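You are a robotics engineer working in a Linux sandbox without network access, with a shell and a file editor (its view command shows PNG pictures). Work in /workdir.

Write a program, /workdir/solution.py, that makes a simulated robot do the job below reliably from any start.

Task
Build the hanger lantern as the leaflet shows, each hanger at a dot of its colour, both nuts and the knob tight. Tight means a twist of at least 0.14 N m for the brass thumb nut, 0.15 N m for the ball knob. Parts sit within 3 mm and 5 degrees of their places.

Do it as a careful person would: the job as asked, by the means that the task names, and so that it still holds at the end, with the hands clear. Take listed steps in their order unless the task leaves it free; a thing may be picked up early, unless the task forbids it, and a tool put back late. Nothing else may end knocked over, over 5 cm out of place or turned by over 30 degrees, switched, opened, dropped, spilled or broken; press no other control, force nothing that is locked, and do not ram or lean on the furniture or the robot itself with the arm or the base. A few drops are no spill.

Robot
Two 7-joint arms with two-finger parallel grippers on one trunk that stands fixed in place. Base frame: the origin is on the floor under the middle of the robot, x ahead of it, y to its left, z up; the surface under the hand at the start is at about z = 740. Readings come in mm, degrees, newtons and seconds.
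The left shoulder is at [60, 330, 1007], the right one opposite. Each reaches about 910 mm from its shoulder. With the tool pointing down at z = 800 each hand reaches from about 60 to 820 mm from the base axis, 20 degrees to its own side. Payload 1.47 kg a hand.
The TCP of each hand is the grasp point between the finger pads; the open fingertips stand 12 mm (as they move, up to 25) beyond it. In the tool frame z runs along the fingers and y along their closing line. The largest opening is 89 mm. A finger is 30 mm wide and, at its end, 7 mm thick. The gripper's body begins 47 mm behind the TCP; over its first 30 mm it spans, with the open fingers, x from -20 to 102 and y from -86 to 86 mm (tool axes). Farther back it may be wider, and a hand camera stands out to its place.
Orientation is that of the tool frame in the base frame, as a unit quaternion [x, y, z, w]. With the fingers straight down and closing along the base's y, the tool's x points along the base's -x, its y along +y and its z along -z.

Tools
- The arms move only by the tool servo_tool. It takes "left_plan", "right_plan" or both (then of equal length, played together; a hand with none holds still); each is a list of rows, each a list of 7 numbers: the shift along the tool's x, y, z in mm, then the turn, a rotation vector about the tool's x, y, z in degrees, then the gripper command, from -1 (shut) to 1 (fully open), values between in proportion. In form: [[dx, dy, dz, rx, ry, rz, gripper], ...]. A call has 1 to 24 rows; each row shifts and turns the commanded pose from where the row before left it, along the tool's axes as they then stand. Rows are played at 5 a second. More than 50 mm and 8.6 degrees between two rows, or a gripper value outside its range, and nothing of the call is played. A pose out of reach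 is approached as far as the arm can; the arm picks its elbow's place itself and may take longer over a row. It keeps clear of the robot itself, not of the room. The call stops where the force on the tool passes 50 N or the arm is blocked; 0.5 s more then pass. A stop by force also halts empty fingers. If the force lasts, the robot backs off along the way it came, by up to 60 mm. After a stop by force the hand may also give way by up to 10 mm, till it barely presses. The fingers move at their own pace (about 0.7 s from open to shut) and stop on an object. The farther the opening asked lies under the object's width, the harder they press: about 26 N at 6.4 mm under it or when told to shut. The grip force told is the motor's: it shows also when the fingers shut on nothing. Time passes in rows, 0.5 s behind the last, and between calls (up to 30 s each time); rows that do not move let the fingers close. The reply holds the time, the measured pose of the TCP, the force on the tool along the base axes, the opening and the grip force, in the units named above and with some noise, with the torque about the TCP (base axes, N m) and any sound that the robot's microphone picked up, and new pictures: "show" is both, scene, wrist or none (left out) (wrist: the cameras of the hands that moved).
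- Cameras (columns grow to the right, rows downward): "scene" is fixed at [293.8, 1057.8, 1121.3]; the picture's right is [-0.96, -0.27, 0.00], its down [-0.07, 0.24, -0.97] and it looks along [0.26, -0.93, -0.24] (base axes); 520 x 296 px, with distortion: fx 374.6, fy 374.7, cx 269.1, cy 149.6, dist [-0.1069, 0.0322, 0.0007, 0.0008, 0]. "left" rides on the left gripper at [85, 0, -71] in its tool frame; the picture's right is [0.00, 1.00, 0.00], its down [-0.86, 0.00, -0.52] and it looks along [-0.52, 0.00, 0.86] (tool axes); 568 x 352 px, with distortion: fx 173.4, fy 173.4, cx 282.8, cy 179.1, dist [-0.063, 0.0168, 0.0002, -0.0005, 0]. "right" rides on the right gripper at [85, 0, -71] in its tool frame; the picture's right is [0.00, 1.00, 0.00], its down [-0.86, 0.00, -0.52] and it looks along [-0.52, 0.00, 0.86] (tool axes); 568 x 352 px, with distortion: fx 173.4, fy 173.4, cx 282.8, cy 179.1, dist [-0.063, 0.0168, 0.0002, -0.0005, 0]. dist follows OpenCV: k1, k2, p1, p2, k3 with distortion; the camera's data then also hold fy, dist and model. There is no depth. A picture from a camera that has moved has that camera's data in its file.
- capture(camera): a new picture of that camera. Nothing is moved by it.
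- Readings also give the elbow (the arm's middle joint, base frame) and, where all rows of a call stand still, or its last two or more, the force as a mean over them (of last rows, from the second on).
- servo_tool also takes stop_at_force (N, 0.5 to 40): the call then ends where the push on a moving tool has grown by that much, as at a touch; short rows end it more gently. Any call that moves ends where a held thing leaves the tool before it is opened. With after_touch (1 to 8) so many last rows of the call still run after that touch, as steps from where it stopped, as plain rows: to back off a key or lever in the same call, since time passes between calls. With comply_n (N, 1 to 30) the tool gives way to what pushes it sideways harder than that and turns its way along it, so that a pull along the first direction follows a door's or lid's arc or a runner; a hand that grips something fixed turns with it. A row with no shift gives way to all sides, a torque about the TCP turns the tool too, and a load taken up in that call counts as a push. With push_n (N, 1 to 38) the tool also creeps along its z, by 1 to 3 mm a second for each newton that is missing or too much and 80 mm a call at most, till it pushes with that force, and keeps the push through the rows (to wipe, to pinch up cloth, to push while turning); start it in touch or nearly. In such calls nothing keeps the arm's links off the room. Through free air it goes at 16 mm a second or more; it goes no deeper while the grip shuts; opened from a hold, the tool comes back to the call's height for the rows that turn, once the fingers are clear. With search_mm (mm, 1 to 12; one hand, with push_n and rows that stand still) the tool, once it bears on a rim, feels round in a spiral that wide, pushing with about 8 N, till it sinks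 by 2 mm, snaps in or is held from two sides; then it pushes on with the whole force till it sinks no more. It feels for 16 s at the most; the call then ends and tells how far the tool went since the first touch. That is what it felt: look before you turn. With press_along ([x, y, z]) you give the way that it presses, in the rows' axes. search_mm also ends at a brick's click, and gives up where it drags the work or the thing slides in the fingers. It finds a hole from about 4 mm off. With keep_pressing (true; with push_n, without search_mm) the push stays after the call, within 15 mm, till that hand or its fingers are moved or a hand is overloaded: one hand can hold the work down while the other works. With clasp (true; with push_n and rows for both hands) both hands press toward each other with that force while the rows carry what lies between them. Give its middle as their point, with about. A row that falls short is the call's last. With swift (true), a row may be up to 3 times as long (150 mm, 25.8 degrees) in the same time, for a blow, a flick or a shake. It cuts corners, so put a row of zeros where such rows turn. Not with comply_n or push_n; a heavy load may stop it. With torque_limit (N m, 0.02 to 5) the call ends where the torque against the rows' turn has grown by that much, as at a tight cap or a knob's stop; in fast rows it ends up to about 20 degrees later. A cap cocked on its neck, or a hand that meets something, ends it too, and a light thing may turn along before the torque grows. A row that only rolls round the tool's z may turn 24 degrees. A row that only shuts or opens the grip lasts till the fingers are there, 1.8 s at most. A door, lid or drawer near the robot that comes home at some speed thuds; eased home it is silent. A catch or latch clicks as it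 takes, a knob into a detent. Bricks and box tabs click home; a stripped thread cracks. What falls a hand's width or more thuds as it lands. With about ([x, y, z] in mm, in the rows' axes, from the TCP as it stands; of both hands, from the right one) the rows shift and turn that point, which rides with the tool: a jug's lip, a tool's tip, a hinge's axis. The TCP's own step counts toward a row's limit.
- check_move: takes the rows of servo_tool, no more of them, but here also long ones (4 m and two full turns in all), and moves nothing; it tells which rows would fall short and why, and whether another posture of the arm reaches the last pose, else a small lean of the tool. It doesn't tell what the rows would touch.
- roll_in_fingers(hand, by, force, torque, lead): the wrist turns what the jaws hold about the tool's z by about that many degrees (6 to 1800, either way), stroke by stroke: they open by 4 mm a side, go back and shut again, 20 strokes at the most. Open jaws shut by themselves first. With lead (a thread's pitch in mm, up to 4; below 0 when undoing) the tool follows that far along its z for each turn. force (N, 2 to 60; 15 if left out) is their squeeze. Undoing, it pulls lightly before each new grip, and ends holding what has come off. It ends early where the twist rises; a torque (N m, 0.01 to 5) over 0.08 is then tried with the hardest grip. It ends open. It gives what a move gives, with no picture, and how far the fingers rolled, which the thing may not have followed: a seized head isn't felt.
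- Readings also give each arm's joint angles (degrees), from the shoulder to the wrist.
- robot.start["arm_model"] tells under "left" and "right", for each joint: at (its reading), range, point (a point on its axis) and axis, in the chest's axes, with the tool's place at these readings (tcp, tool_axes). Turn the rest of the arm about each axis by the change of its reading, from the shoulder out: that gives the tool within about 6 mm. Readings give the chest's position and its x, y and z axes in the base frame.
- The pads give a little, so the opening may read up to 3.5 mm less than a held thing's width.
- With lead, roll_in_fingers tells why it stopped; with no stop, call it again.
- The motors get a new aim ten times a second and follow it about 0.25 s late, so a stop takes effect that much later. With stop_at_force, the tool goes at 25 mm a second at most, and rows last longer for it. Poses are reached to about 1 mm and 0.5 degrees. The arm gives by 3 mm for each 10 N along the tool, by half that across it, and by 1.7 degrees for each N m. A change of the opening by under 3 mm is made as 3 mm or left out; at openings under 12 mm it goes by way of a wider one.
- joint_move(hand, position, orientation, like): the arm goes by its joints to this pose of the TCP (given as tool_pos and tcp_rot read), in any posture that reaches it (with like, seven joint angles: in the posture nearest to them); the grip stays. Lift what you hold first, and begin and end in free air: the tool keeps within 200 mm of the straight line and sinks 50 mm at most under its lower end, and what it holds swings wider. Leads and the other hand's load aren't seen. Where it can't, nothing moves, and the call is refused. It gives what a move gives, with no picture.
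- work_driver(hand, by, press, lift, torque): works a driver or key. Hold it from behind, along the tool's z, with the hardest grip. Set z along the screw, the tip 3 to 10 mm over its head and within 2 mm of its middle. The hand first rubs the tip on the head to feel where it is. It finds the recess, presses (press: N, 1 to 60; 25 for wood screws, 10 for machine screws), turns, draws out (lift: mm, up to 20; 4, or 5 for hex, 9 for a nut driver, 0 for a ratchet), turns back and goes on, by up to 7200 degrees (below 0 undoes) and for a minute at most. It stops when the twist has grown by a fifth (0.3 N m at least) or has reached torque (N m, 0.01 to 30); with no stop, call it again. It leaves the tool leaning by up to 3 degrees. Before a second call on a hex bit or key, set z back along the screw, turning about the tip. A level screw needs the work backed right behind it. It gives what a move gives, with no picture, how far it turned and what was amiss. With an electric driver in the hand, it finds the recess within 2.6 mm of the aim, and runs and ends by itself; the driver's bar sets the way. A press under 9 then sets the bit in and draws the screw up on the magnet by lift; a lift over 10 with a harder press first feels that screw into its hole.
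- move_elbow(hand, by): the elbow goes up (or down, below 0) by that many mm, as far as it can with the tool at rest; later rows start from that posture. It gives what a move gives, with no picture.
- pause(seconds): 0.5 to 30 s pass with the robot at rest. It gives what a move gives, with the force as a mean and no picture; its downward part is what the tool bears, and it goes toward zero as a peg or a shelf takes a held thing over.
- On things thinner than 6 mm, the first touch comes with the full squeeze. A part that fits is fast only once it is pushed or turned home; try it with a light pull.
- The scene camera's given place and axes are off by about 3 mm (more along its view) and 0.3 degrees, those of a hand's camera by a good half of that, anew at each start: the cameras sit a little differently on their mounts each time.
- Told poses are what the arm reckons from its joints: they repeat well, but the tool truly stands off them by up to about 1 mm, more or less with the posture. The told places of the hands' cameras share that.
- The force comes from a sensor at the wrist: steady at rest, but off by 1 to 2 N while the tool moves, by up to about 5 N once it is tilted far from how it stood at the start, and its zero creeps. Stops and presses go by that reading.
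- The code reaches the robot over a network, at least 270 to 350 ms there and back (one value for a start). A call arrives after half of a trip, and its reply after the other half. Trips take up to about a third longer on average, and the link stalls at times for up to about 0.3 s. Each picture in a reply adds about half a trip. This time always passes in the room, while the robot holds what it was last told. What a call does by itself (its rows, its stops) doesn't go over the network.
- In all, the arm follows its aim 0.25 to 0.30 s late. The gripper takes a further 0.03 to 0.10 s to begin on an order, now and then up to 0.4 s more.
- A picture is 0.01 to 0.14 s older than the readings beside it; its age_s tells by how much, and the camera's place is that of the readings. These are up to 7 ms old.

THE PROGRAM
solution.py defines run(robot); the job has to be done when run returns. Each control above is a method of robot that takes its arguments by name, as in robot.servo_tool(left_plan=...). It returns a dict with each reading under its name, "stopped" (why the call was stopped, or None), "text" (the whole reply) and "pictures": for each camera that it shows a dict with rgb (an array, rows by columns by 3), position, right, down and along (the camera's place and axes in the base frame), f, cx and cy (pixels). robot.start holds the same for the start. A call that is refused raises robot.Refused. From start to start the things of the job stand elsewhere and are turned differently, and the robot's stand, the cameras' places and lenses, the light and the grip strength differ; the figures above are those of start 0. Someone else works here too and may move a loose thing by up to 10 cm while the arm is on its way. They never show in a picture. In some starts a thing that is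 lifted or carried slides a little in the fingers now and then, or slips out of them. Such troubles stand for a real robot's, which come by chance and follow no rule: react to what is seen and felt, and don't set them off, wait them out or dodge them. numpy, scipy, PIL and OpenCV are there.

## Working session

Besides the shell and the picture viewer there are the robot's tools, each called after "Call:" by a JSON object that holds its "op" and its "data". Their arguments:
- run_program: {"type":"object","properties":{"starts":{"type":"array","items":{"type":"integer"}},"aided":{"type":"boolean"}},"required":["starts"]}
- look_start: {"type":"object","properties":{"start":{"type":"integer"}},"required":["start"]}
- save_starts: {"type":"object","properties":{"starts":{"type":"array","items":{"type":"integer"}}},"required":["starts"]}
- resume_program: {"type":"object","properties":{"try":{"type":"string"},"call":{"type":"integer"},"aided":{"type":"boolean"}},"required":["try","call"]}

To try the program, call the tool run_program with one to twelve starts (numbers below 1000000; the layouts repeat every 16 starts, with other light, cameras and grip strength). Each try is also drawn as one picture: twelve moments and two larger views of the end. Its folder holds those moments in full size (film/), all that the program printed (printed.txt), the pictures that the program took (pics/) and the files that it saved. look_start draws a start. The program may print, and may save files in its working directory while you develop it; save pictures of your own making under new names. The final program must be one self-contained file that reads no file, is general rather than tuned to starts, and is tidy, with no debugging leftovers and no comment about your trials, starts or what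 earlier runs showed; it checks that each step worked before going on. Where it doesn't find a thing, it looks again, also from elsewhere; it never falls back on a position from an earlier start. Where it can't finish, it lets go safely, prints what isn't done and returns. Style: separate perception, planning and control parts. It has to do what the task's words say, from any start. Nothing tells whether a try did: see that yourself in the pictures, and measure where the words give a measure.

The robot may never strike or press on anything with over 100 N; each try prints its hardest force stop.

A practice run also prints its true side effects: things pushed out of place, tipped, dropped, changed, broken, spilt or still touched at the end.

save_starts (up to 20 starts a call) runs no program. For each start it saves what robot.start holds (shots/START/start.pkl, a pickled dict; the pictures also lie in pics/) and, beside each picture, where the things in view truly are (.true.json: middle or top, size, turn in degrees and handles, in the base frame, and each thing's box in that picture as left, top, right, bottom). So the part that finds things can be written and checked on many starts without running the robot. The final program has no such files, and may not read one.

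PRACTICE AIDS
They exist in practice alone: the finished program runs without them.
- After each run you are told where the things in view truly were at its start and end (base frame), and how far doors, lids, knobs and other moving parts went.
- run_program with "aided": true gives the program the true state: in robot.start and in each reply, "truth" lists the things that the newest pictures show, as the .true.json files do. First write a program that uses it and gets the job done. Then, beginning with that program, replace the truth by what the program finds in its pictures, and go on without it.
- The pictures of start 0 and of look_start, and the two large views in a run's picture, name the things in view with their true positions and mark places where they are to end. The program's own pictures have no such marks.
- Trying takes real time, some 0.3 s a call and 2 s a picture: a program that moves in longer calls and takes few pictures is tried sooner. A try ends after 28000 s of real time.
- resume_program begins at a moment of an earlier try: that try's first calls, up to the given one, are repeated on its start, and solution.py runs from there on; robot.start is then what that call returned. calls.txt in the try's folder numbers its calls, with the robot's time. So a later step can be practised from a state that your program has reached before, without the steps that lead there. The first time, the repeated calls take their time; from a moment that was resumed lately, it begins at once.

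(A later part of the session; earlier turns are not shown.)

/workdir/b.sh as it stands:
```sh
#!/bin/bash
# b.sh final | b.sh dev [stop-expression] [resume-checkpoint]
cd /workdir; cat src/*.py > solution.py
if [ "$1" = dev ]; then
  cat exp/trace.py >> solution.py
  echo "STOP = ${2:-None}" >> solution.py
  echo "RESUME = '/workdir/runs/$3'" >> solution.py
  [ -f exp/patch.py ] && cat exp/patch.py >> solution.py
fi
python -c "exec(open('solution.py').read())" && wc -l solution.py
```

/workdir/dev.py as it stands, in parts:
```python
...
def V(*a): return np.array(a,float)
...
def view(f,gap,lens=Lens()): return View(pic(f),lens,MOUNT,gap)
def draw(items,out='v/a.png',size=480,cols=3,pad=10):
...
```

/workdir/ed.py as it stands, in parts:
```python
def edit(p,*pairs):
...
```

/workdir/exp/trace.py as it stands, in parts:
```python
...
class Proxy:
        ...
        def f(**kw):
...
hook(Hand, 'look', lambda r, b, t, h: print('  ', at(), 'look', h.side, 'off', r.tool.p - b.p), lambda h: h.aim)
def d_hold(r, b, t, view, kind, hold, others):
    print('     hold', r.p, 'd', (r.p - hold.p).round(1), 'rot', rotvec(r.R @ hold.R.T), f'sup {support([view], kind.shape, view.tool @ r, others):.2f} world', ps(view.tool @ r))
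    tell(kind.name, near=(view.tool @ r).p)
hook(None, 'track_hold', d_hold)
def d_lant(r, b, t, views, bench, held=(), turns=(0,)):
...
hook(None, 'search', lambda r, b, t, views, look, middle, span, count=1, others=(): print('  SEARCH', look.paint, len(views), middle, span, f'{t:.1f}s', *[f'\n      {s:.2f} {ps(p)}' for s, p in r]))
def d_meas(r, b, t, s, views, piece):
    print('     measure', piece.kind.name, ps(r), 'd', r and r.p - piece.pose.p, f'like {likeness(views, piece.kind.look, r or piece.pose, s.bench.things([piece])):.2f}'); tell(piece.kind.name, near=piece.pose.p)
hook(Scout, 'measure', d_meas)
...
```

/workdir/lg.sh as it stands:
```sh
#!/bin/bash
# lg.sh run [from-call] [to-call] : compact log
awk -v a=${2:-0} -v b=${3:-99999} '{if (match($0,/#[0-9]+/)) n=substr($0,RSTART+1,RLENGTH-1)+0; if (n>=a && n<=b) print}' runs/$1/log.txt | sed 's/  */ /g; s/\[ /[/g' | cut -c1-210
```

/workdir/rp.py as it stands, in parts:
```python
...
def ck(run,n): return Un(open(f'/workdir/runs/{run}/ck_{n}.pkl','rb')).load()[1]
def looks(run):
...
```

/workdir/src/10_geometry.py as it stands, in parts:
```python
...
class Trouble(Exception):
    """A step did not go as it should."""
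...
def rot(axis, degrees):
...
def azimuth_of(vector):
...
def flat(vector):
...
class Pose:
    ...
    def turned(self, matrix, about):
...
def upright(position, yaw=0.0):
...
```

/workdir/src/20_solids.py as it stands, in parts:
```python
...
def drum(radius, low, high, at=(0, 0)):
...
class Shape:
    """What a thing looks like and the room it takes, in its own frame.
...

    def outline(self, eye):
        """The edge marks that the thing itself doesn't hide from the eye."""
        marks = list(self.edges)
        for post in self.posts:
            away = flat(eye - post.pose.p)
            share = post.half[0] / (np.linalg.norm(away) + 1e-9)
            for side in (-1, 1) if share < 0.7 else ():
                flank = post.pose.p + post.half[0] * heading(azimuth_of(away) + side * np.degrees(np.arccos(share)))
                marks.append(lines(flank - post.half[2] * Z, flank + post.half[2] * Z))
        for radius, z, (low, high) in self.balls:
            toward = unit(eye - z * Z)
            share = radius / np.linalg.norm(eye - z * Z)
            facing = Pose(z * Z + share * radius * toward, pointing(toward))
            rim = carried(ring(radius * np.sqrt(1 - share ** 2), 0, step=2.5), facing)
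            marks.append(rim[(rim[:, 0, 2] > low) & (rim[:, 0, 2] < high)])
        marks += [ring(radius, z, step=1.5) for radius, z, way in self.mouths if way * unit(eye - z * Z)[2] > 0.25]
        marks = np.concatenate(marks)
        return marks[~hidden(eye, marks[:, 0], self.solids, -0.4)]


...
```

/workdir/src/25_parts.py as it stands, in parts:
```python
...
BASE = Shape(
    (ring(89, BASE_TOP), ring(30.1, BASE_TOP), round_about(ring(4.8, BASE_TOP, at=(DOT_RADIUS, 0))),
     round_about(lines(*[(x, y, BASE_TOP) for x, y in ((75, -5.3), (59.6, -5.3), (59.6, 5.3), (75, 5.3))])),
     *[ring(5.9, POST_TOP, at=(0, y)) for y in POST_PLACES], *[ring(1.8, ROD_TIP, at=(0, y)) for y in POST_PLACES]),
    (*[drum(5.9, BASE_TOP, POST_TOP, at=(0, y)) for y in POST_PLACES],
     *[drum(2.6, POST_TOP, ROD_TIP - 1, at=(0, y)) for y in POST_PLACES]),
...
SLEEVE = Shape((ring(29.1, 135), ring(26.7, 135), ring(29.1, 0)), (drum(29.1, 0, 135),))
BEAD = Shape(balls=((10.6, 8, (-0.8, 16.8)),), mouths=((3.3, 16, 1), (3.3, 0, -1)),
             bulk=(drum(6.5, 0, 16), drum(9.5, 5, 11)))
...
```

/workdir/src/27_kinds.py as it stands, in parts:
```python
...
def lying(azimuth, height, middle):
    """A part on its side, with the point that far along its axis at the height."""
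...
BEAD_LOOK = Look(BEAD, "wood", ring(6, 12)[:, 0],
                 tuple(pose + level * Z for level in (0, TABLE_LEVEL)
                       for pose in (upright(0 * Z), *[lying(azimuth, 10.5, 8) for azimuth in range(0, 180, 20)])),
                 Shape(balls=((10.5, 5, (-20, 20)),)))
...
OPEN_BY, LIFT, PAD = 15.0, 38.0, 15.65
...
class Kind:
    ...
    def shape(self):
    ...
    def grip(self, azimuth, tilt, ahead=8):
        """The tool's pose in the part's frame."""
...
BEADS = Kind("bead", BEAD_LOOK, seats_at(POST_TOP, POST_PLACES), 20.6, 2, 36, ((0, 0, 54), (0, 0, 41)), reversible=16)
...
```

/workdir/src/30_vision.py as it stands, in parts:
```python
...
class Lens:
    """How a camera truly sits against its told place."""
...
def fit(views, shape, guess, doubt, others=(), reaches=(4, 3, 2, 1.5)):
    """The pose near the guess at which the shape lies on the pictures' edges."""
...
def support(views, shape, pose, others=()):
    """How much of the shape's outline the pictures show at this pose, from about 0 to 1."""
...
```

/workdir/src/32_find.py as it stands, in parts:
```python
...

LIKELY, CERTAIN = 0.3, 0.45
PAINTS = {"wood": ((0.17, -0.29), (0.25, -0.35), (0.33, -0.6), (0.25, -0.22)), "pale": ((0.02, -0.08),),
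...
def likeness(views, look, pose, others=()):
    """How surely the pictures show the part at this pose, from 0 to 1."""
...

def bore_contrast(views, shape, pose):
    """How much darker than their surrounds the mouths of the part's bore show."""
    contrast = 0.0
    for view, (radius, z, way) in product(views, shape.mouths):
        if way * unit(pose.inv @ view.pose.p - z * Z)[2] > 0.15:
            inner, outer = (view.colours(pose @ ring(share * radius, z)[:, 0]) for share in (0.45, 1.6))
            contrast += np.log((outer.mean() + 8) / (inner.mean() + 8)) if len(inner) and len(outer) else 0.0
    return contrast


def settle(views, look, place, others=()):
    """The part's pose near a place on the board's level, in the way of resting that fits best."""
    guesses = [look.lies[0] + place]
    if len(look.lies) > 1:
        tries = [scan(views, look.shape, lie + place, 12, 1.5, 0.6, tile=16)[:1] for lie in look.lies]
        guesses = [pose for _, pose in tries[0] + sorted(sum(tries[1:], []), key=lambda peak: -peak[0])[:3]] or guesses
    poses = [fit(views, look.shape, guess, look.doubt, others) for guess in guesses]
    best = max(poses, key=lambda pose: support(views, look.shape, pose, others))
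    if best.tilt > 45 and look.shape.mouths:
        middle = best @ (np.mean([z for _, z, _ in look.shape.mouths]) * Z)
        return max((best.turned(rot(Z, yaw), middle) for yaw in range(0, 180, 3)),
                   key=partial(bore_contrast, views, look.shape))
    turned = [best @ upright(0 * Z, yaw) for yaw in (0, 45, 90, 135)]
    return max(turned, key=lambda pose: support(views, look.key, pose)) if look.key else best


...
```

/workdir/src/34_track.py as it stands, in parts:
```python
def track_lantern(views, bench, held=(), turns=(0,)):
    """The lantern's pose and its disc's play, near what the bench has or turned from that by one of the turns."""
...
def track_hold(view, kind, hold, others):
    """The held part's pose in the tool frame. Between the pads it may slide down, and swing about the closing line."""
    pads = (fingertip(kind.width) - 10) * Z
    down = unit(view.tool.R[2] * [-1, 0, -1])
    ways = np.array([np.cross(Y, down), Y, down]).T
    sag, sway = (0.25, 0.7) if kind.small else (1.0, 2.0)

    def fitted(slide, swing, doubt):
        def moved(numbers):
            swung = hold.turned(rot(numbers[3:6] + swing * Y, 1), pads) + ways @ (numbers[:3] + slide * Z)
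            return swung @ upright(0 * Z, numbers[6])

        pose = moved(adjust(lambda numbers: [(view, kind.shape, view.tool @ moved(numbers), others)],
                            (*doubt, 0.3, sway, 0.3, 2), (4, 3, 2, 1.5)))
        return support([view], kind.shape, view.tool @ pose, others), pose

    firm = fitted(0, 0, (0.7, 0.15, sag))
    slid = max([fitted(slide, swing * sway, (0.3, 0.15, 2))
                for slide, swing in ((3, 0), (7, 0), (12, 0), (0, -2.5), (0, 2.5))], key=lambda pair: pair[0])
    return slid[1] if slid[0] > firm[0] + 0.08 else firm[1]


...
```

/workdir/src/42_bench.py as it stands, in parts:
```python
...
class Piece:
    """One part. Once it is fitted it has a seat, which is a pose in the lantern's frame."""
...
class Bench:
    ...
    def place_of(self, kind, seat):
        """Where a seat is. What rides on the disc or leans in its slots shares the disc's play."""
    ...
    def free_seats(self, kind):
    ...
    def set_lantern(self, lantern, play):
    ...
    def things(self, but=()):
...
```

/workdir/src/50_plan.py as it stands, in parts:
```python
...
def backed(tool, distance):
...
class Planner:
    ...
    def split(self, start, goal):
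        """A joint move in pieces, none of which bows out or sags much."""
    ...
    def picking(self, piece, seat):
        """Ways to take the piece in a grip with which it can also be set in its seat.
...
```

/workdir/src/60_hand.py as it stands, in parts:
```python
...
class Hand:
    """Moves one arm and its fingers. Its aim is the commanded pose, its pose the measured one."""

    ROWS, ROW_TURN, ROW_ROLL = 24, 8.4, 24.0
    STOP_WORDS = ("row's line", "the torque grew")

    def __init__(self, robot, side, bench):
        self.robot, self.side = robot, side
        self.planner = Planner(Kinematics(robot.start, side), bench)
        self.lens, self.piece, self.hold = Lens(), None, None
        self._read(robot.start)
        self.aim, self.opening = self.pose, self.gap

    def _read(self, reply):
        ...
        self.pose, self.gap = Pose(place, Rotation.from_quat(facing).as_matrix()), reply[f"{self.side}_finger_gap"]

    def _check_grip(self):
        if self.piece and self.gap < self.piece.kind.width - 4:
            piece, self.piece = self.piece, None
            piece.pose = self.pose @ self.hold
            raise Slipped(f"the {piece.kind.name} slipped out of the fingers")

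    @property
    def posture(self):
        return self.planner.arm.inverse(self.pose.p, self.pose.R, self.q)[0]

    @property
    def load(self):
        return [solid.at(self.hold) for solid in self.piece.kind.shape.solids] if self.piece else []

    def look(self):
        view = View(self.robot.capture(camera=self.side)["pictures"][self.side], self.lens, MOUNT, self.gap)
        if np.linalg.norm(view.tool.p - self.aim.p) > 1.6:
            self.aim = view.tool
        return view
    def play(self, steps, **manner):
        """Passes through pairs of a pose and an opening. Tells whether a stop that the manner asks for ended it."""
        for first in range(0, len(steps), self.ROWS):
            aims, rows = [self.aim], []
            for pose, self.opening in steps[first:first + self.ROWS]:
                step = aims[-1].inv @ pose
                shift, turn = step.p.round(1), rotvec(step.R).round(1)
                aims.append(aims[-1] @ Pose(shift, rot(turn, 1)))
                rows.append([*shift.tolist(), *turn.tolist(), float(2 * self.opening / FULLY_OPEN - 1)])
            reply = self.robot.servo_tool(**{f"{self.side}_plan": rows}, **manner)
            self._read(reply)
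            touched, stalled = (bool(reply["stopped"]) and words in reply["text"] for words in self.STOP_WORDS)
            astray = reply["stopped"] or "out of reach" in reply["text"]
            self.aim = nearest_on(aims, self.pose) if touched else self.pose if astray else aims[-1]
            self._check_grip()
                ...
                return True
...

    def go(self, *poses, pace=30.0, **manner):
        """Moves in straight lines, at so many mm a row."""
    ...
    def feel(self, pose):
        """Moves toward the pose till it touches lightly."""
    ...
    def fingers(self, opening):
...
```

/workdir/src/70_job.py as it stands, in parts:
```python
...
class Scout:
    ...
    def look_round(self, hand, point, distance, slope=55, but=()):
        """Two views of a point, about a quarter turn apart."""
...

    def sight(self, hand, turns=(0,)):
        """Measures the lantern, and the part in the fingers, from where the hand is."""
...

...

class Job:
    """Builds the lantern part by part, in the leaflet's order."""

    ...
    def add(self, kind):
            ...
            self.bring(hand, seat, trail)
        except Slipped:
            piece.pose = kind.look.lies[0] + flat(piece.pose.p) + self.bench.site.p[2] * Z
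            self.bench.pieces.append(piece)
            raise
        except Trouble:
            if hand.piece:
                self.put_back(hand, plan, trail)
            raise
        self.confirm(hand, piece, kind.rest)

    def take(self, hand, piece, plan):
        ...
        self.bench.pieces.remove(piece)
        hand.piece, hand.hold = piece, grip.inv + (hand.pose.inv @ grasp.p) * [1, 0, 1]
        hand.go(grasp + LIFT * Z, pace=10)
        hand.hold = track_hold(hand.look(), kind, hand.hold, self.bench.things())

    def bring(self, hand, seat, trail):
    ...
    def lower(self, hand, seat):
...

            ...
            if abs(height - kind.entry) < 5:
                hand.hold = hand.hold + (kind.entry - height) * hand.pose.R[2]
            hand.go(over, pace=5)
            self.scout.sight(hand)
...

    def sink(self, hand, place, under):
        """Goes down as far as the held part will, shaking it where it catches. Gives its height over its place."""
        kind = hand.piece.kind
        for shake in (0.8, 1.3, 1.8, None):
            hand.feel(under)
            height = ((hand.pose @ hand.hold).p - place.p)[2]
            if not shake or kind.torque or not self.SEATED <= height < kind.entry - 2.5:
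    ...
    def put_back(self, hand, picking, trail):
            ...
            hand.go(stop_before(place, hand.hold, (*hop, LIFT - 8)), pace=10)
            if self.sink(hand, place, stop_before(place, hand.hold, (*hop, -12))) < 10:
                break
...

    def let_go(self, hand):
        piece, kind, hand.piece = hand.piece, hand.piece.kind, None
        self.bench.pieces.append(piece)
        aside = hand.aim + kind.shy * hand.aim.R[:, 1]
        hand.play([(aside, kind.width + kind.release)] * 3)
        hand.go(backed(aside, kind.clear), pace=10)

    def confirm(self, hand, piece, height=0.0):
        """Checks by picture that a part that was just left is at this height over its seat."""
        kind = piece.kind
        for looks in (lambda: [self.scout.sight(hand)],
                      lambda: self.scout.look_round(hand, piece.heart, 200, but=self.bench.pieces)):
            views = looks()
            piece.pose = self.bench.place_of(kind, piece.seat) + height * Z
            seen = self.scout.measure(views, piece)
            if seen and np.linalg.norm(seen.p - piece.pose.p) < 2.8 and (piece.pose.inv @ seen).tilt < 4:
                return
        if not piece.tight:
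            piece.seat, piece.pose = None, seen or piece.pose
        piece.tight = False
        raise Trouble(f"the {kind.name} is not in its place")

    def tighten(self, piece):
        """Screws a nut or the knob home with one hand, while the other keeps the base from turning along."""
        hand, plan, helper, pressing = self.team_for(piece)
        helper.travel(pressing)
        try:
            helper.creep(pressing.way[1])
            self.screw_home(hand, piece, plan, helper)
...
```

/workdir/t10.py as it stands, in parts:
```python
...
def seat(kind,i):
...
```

```bash
cd /workdir && ./lg.sh 022_start6 139 200 | grep -v " jm" | head -50; cat > t19.py <<'EOF'
from rp import *
it=[];LIKELY=0.1
import builtins
for run,n,pairs,at in (('022_start5',116,None,V(359,284,749)),('022_start6',107,None,V(852,120,749))):
    L=looks(run);j=ck(run,n);b=j.bench;cs=sorted(L);b.pieces=[p for p in b.pieces if p.seat or p.kind is not BEADS]
    prs=[cs[-8:][i:i+2] for i in (0,4,6)] if '5' in run[-1] else [[c for c in cs if c<=129][-2:]]
    for pr in prs:
        vs=[view(L[c],35.6,j.left.lens) for c in pr]
        p=settle(vs,BEAD_LOOK,at,b.things());sc=likeness(vs,BEAD_LOOK,p,b.things());print(run,pr,round(sc,2),p@(8*Z),round(azimuth_of(p.R[:,2])),round(p.tilt),[round(float(bore_contrast(vs,BEAD,p.turned(rot(Z,t),p@(8*Z)))),2) for t in range(0,180,15)])
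        it+=[(v,[(BEAD,p,[])]) for v in vs]
    pc=Piece(BEADS,p);b.pieces.append(pc);P=j.left.planner;print([(round(x.cost),x.way[1].R[:,2].round(2)) for x in P.picking(pc,b.free_seats(BEADS)[0])])
draw(it,size=280,pad=8,cols=4)
EOF
python t19.py
```

```text
 #139 299s play0 l p[673.6 24.6 1025.7] e[0.2 0.7 -0.5] F[-1.2 -0.3 -1.5] Tz0.18 gap20.9
 #140 299s look left off [-0.1 0.2 0.2]
 hold [0.2 0. 28.9] d [0.2 -0. 0.3] rot [0. 0.4 0. ] sup 0.16 world [667.2 1.3 1009.7] y-104.9 t0.6
 truth wooden bead [667.0, 2.0, 1017.0] -3.0 178 [1008.0, 1025.0]
 lantern [667.7 -45. 748.9] y-0.0 t0.2 top [667.9 -44.2 988.9] play [0. 0.] 0.0 sup 0.54
 #141 302s play3 l p[673.7 24.9 1012.5] e[-0.4 0.2 0.4] F[-1.2 -0.1 -1.4] Tz0.15 gap20.9
 #142 302s look left off [-0.1 0.1 0.2]
 hold [0.2 0. 29.2] d [0. 0. 0.3] rot [-0. 0.2 -0. ] sup 0.16 world [667.8 1.6 995.6] y-105.0 t0.3
 truth wooden bead [668.0, 3.0, 1003.0] -3.0 178 [995.0, 1012.0]
 lantern [667.7 -45.6 748.5] y-0.0 t0.1 top [668. -45.3 988.5] play [0. 0.] 0.0 sup 0.56
 - #142 302s lower
 #143 304s play1 l p[674.4 24. 1011.2] e[0.2 0. 0.3] F[-1.3 -0.1 -1.4] Tz0.16 gap20.9
 #144 310s TOUCH23 l p[673.9 23.4 972.1] e[-0.3 -0.6 -0.1] F[-1.4 -0.4 -0.8] Tz0.18 gap20.9
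 HEIGHT 1.2
 #145 311s play3 l p[673.8 24.3 972. ] e[-0.4 0.3 -0.2] F[-1.4 0.1 -1.4] Tz0.18 gap26.6
 #146 313s play5 l p[683.7 60. 997. ] e[-0.2 -0. -0.3] F[-1.1 -0.1 -1.6] Tz0.14 gap26.6
 - #146 313s confirm bead 0
 #147 313s look left off [-0. -0. 0.1]
 lantern [667.6 -45.1 749.2] y0.0 t0.1 top [667.2 -44.9 989.2] play [0. 0.] 0.0 sup 0.59
 measure bead None d None like 0.13
 truth wooden bead [668.0, 2.0, 963.0] -3.0 180 [955.0, 971.0]
Traceback (most recent call last):
 File "solution.py", line 1828, in run
 try: real_run(RB)
 ~~~~~~~~^^^^
 File "solution.py", line 1734, in run
 job.build()
 ~~~~~~~~~^^
 File "solution.py", line 1487, in build
 if not self.advance():
 ~~~~~~~~~~~~^^
 File "solution.py", line 1839, in advance
 if not b.fitted(DISCS): return _adv(job)
 ~~~~^^^^^
 File "solution.py", line 1814, in advance
 return real_advance(job)
 File "solution.py", line 1478, in advance
 self.add(kind)
 ~~~~~~~~^^^^^^
 File "solution.py", line 1779, in g
 t = time.process_time(); r = f(*a, **k)
 ~^^^^^^^^^
 File "solution.py", line 1528, in add
 self.confirm(hand, piece, kind.rest)
 ~~~~~~~~~~~~^^^^^^^^^^^^^^^^^^^^^^^^
 File "solution.py", line 1779, in g
 t = time.process_time(); r = f(*a, **k)
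 ~^^^^^^^^^
 File "solution.py", line 1628, in confirm
 seen = self.scout.measure(views, piece)
022_start5 [106, 108] 0.37 [358.17 283.99 749.5 ] 162 90 [0.97, 0.35, 0.21, 0.03, 0.04, 0.06, -0.07, -0.07, -0.12, -0.15, -0.21, -0.06]
022_start5 [114, 116] 0.35 [358.04 283.41 749.61] 165 90 [1.17, 0.45, 0.12, -0.09, -0.03, -0.01, -0.09, -0.17, -0.21, -0.12, -0.07, 0.11]
022_start5 [118, 120] 0.29 [357.82 283.22 749.08] 168 90 [1.15, 0.49, 0.13, -0.08, 0.01, 0.01, -0.03, -0.09, -0.16, -0.14, -0.15, -0.01]
[(18, array([-0.17,  0.04, -0.98])), (21, array([-0.17,  0.04, -0.98]))]
022_start6 [127, 129] 0.39 [851.59 119.63 749.95] 163 90 [1.54, 1.35, 1.26, -0.12, -0.23, -0.12, 0.01, -0.0, -0.1, -0.18, -0.12, 0.32]
[(26, array([ 0.39, -0.12, -0.91])), (29, array([ 0.39, -0.12, -0.91]))]
```

View /workdir/v/a.png

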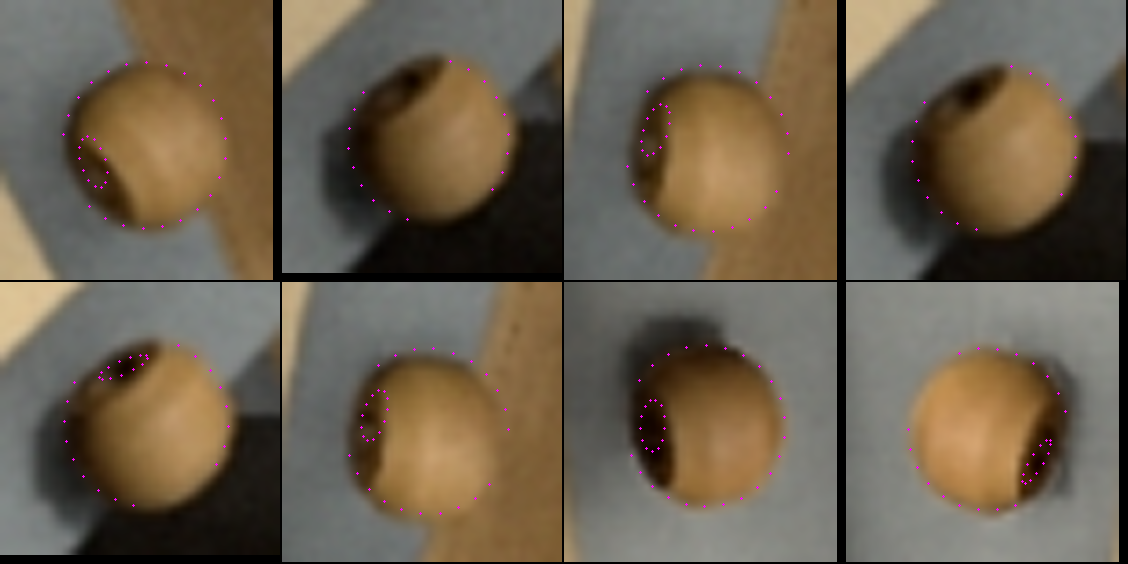

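```bash
cd /workdir && cat > t20.py <<'EOF'
from rp import *
import re
def mk(face,thr):
    return Shape(balls=((10.6, 8, (-0.3, 16.3)),), mouths=((3.3, 16, 1), (3.3, 0, -1),*([(face,16,1),(face,0,-1)] if face else [])),bulk=(drum(6.5, 0, 16), drum(9.5, 5, 11)))
cases=[]
for run,n,at in (('022_start5',116,V(358,283.6,749.6)),('022_start6',107,V(851.6,119.6,750))):
    L=looks(run);j=ck(run,n);b=j.bench;cs=sorted(L);b.pieces=[p for p in b.pieces if p.seat or p.kind is not BEADS]
    prs=[cs[-8:][i:i+2] for i in (0,4,6)] if '5' in run[-1] else [[c for c in cs if c<=129][-2:]]
    for pr in prs: cases.append(([view(L[c],35.6,j.left.lens) for c in pr],at,b.things()))
for face in (0,6.3,6.8,7.3):
    S=mk(face,0);print('face',face)
    for vs,at,oth in cases:
        r=[]
        for az in range(120,240,10):
            p=fit(vs,S,lying(az,0,8)+at,(1,1,1,.01,.01,.01),oth);r.append(support(vs,S,p,oth))
        print(np.round(r,2))
EOF
python t20.py; grep -n "SEARCH wood 2" -A1 runs/022_start{2,5,6,11}/log.txt | grep -v SEARCH | grep y | cut -c1-120;  grep "measure bead" runs/022_start{2,5,6,11}/log.txt | cut -c1-140
```

```text
face 0
[0.42 0.38 0.36 0.34 0.36 0.33 0.34 0.35 0.4  0.39 0.4  0.41]
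[0.39 0.36 0.33 0.34 0.35 0.33 0.32 0.31 0.36 0.37 0.38 0.4 ]
[0.37 0.35 0.33 0.31 0.34 0.34 0.33 0.33 0.35 0.37 0.38 0.4 ]
[0.41 0.4  0.4  0.39 0.41 0.37 0.38 0.38 0.37 0.36 0.38 0.41]
face 6.3
[0.37 0.35 0.35 0.34 0.36 0.39 0.43 0.38 0.38 0.33 0.33 0.34]
[0.33 0.32 0.31 0.34 0.35 0.38 0.41 0.35 0.34 0.31 0.3  0.32]
[0.32 0.31 0.31 0.32 0.35 0.38 0.42 0.35 0.33 0.31 0.29 0.32]
[0.32 0.32 0.33 0.35 0.39 0.44 0.46 0.36 0.3  0.29 0.3  0.31]
face 6.8
[0.38 0.36 0.35 0.34 0.35 0.38 0.45 0.38 0.38 0.33 0.33 0.34]
[0.34 0.33 0.31 0.33 0.35 0.38 0.43 0.36 0.34 0.31 0.29 0.32]
[0.33 0.32 0.31 0.32 0.36 0.38 0.44 0.36 0.33 0.31 0.29 0.32]
[0.32 0.32 0.33 0.34 0.38 0.44 0.46 0.35 0.31 0.3  0.31 0.33]
face 7.3
[0.38 0.36 0.35 0.34 0.35 0.37 0.45 0.39 0.37 0.33 0.32 0.34]
[0.35 0.33 0.31 0.33 0.36 0.38 0.42 0.37 0.33 0.32 0.29 0.32]
[0.35 0.33 0.32 0.32 0.36 0.38 0.44 0.36 0.33 0.31 0.29 0.32]
[0.33 0.32 0.32 0.33 0.37 0.43 0.45 0.35 0.32 0.31 0.31 0.34]
runs/022_start2/log.txt-171-      0.61 [489.1 194.7 748.3] y-0.0 t0.0
runs/022_start2/log.txt-220-      0.66 [437.5 164.1 748.1] y-0.0 t0.0
runs/022_start2/log.txt-268-      0.68 [487.8 476.3 756.4] y116.5 t0.2
runs/022_start5/log.txt-169-      0.55 [450.5 124.5 749. ] y0.0 t0.0
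runs/022_start5/log.txt-217-      0.44 [362.2 277.  749.4] y119.3 t90.0
runs/022_start5/log.txt-225-      0.40 [361.8 276.9 749.5] y-60.6 t90.0
runs/022_start5/log.txt-233-      0.41 [361.8 276.9 749.6] y-59.3 t90.0
runs/022_start5/log.txt-241-      0.40 [362.1 276.6 749.6] y119.6 t90.0
runs/022_start6/log.txt-178-      0.67 [504.4  58.3 749.1] y0.0 t0.0
runs/022_start6/log.txt-249-      0.46 [859.  117.  750.1] y160.3 t90.0
runs/022_start11/log.txt-171-      0.60 [535.1 253.7 749.2] y0.0 t0.0
runs/022_start2/log.txt:     measure bead [489.6 195.  748.6] y-0.0 t0.0 d [0.5 0.2 0.2] like 0.59
runs/022_start2/log.txt:     measure bead [619.6   9.  954.1] y-14.6 t0.0 d [0.7 0.1 0.2] like 0.40
runs/022_start2/log.txt:     measure bead [437.4 163.9 748.4] y-0.0 t0.0 d [-0.1 -0.2  0.4] like 0.62
runs/022_start2/log.txt:     measure bead [618.2 101.2 954.5] y0.5 t0.1 d [ 0.  -0.1  0.2] like 0.42
runs/022_start5/log.txt:     measure bead [450.8 123.9 749.2] y0.0 t0.0 d [ 0.4 -0.6  0.2] like 0.56
runs/022_start5/log.txt:     measure bead [566.7   9.4 955.3] y-0.0 t0.1 d [-0.4  0.1  0.1] like 0.27
runs/022_start6/log.txt:     measure bead [504.9  58.1 749.4] y0.0 t0.0 d [ 0.5 -0.1  0.3] like 0.56
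runs/022_start6/log.txt:     measure bead [664.9 -90.1 955.7] y-45.1 t0.1 d [-2.3  0.6 -0.1] like 0.32
runs/022_start6/log.txt:     measure bead [859.  116.9 750.2] y160.4 t90.0 d [-0.1 -0.1  0.2] like 0.40
runs/022_start6/log.txt:     measure bead None d None like 0.13
runs/022_start11/log.txt:     measure bead [535.6 253.7 749.4] y0.0 t0.0 d [0.5 0.  0.2] like 0.57
runs/022_start11/log.txt:     measure bead None d None like 0.17
```

```bash
cd /workdir && cat > /tmp/e.py <<'EOF'
from ed import edit
edit('src/25_parts.py',('''(10.6, 8, (-0.8, 16.8)),), mouths=((3.3, 16, 1), (3.3, 0, -1)),''','''(10.6, 8, (-0.3, 16.3)),), mouths=((3.3, 16, 1), (6.8, 16, 1), (3.3, 0, -1), (6.8, 0, -1)),'''))
edit('src/32_find.py',(('def bore_contrast','def settle(views'),''),
(('    if best.tilt > 45 and','    turned = [best @'),'''    if best.tilt > 45:
        turned = [best.turned(rot(Z, yaw), best @ look.shape.middle) for yaw in range(0, 360, 4)]
        best = fit(views, look.shape, max(turned, key=lambda pose: support(views, look.shape, pose, others)),
                   look.doubt, others)
'''))
edit('src/20_solids.py',('''    def outline(self, eye):''','''    @property
    def middle(self):
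        return np.mean([solid.pose.p for solid in self.solids], 0)

    def outline(self, eye):'''))
edit('src/34_track.py',('''    """The held part's pose in the tool frame. Between the pads it may slide down, and swing about the closing line."""
''','''    """The held part's pose in the tool frame, and whether it has left the given one.

    Between the pads it may slide down, and swing about the closing line.
    """
'''),('''    return slid[1] if slid[0] > firm[0] + 0.08 else firm[1]''','''    return (slid[1], True) if slid[0] > firm[0] + 0.08 else (firm[1], False)'''))
edit('src/60_hand.py',('self.lens, self.piece, self.hold = Lens(), None, None','self.lens, self.piece = Lens(), None\n        self.hold = self.known_hold = None'),
('''    """Moves one arm and its fingers. Its aim is the commanded pose, its pose the measured one."""
''','''    """Moves one arm and its fingers. Its aim is the commanded pose, its pose the measured one.

    Its hold is the held part's pose in the tool frame as last seen; the known hold is what each new look starts from.
    """
'''),
('''            reply = self.robot.servo_tool(**{f"{self.side}_plan": rows}, **manner)
''','''            try:
                reply = self.robot.servo_tool(**{f"{self.side}_plan": rows}, **manner)
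            except self.robot.Refused as refusal:
                raise Trouble(f"a move of the {self.side} arm was refused ({refusal})") from refusal
'''))
edit('src/70_job.py',
(('    def sight(self, hand','class Job:'),'''    def sight_hold(self, hand):
        """Measures how the part sits in the fingers."""
        view = hand.look()
        if hand.piece:
            hand.hold, slid = track_hold(view, hand.piece.kind, hand.known_hold, self.bench.things())
            hand.known_hold = hand.hold if slid else hand.known_hold
        return view

    def sight(self, hand, turns=(0,)):
        """Measures the lantern, and the part in the fingers, from where the hand is."""
        bench, view = self.bench, self.sight_hold(hand)
        bench.set_lantern(*track_lantern([view], bench, [solid.at(view.tool) for solid in hand.load], turns))
        return view

    def measure(self, views, piece, least=0.8 * LIKELY):
        """A piece's pose near where it should be, or None if the views don't show it there."""
        if not views:
            return None
        look, others = piece.kind.look, self.bench.things([piece])
        doubt = (1.2, 1.2, 0.5, 0.01, 0.01, 0.01) if piece.kind.small else (1.5, 1.5, 1.0, *np.minimum(look.doubt[3:], 1.5))
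        pose = fit(views, look.shape, piece.pose, doubt, others)
        return pose if likeness(views, look, pose, others) > least else None


'''),
('''        except Slipped:
            piece.pose = kind.look.lies[0] + flat(piece.pose.p) + self.bench.site.p[2] * Z
            self.bench.pieces.append(piece)
            raise
''','''        except Slipped:
            over_seat = np.linalg.norm(flat(piece.pose.p - self.bench.place_of(kind, seat).p)) < 8
            self.withdraw(hand, piece)
            if not over_seat:
                piece.pose = kind.look.lies[0] + flat(piece.pose.p) + self.bench.site.p[2] * Z
                raise
            piece.seat = seat
'''),
('''        hand.piece, hand.hold = piece, grip.inv + (hand.pose.inv @ grasp.p) * [1, 0, 1]
        hand.go(grasp + LIFT * Z, pace=10)
        hand.hold = track_hold(hand.look(), kind, hand.hold, self.bench.things())
''','''        hand.piece = piece
        hand.hold = hand.known_hold = grip.inv + (hand.pose.inv @ grasp.p) * [1, 0, 1]
        hand.go(grasp + LIFT * Z, pace=10)
        self.scout.sight_hold(hand)
'''),
('''                hand.hold = hand.hold + (kind.entry - height) * hand.pose.R[2]
''','''                hand.hold = hand.known_hold = hand.hold + (kind.entry - height) * hand.pose.R[2]
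'''),
('''        """Goes down as far as the held part will, shaking it where it catches. Gives its height over its place."""
''','''        """Goes down as far as the held part will, shaking it where it catches.

        Gives its height over its place, which is not a number if it has met nothing.
        """
'''),
('''            hand.feel(under)
            height''','''            if not hand.feel(under):
                return np.nan
            height'''),
('''(*hop, -12))) < 10:''','''(*hop, -14))) < 10:'''),
(('    def let_go(self','    def tighten(self'),'''    def let_go(self, hand):
        piece, hand.piece = hand.piece, None
        self.withdraw(hand, piece)

    def withdraw(self, hand, piece):
        """Opens the fingers a little and takes them away from the piece that they held."""
        kind = piece.kind
        self.bench.pieces.append(piece)
        aside = hand.aim + kind.shy * hand.aim.R[:, 1]
        hand.play([(aside, kind.width + kind.release)] * 3)
        hand.go(backed(aside, kind.clear), pace=10)

    def confirm(self, hand, piece, height=0.0):
        """Checks by picture that a part that was just left is at this height over its seat."""
        kind, bench = piece.kind, self.bench
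        for looks in (lambda: [self.scout.sight(hand)],
                      lambda: self.scout.look_round(hand, piece.heart, 200, but=[BASE, *bench.pieces])):
            views = looks()
            piece.pose = bench.place_of(kind, piece.seat) + height * Z
            seen = self.scout.measure(views, piece, FAINT)
            if seen and np.linalg.norm(seen.p - piece.pose.p) < 3.2 and (piece.pose.inv @ seen).tilt < 4:
                return
        if not piece.tight:
            piece.seat, piece.pose = None, seen or piece.pose
        piece.tight = False
        raise Trouble(f"the {kind.name} is not in its place")

'''))
edit('src/32_find.py',('LIKELY, CERTAIN = 0.3, 0.45','FAINT, LIKELY, CERTAIN = 0.12, 0.3, 0.45'))
edit('exp/trace.py',('''def d_hold(r, b, t, view, kind, hold, others):
''','''def d_hold(r, b, t, view, kind, hold, others):
    r, slid = r
    if slid: print('     SLID')
'''),('def d_meas(r, b, t, s, views, piece):\n','def d_meas(r, b, t, s, views, piece, *a):\n    if not views: return print("     measure: no views")\n'))
EOF
PYTHONPATH=. python /tmp/e.py && sed -i 's/,\[round(float(bore_contrast.*for t in range(0,180,15)\])/)/' t19.py && python t19.py && cat > t21.py <<'EOF'
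from rp import *
import re
# re-score bead measures and searches of run 022
for s in (2,5,6,11):
    run=f'022_start{s}';L=looks(run);txt=open(f'runs/{run}/log.txt').read().split('\n')
    cks=sorted(int(f.split('_')[-1][:-4]) for f in glob.glob(f'runs/{run}/ck_*.pkl'))
    for i,l in enumerate(txt):
        if 'measure bead' in l:
            n=[int(m) for m in re.findall(r'#(\d+) \d+s look','\n'.join(txt[:i]))][-1];gap=float(re.findall(r'gap([\d.]+)','\n'.join(txt[:i]))[-1])
            t=eval(re.findall(r'\[.*?\]',txt[i+1])[0]);j=ck(run,max(c for c in cks if c<n));b=j.bench
            b.pieces=[p for p in b.pieces if p.kind is not BEADS];v=[view(L[n],gap,j.left.lens)]
            g=upright(V(*t)-8*Z) if t[2]>752 else lying(0,0,8)+V(*t)
            p=fit(v,BEAD,g,(1.2,1.2,.5,.01,.01,.01),b.things());q=fit(v,BEAD,g+[25,10,0],(1.2,1.2,.5,.01,.01,.01),b.things())
            print(s,n,t,p.p-g.p,round(support(v,BEAD,p,b.things()),2),round(likeness(v,BEAD_LOOK,p,b.things()),2),'off',round(likeness(v,BEAD_LOOK,q,b.things()),2),l[-10:])
EOF
python t21.py
```

```text
022_start5 [106, 108] 0.45 [358.68 283.78 750.1 ] -180 90
022_start5 [114, 116] 0.43 [358.32 283.68 749.99] 0 90
022_start5 [118, 120] 0.44 [358.45 283.73 749.94] 0 90
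[(16, array([-0.09, -0.  , -1.  ])), (16, array([-0.09, -0.  , -1.  ])), (17, array([-0.,  0., -1.])), (17, array([-0.,  0., -1.])), (19, array([-0.,  0., -1.])), (19, array([-0.,  0., -1.])), (23, array([ 0.09,  0.  , -1.  ])), (25, array([ 0.09,  0.  , -1.  ]))]
022_start6 [127, 129] 0.48 [851.39 119.92 750.27] -4 90
[(23, array([ 0.57, -0.04, -0.82])), (25, array([ 0.57, -0.04, -0.82])), (28, array([ 0.57, -0.04, -0.82])), (31, array([ 0.57, -0.04, -0.82]))]
2 88 [489.0, 195.0, 757.0] [ 0.78 -0.19  0.33] 0.55 0.55 off 0.02  like 0.59
2 105 [619.0, 9.0, 963.0] [ 1.06 -0.25  0.16] 0.32 0.32 off 0.07  like 0.40
2 114 [437.0, 164.0, 757.0] [ 0.84 -0.33  0.34] 0.55 0.55 off 0.05  like 0.62
2 129 [617.0, 101.0, 963.0] [1.34 0.12 0.08] 0.35 0.35 off 0.02  like 0.42
5 87 [451.0, 124.0, 757.0] [-0.08 -0.14  0.52] 0.51 0.51 off 0.01  like 0.56
5 102 [567.0, 10.0, 963.0] [-0.3  -0.37  0.12] 0.21 0.21 off 0.0  like 0.27
6 92 [505.0, 58.0, 757.0] [-0.2   0.09  0.56] 0.51 0.51 off 0.03  like 0.56
6 107 [667.0, -90.0, 963.0] [-0.9  -0.56  0.12] 0.27 0.27 off -0.0  like 0.32
6 131 [852.0, 120.0, 750.0] [-0.48 -0.34  0.16] 0.4 0.4 off -0.0  like 0.40
6 147 [668.0, 2.0, 963.0] [ 0.29 -0.21  0.03] 0.13 0.13 off 0.04  like 0.13
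11 88 [535.0, 254.0, 757.0] [ 0.58 -0.32  0.37] 0.53 0.53 off 0.01  like 0.57
11 103 [667.0, 59.0, 963.0] [-2.88  1.15  0.09] 0.22 0.22 off 0.0  like 0.17
```

```bash
cd /workdir && ./b.sh dev "lambda j: j.bench.fitted(DISCS)"
```

```text
1877 solution.py
```

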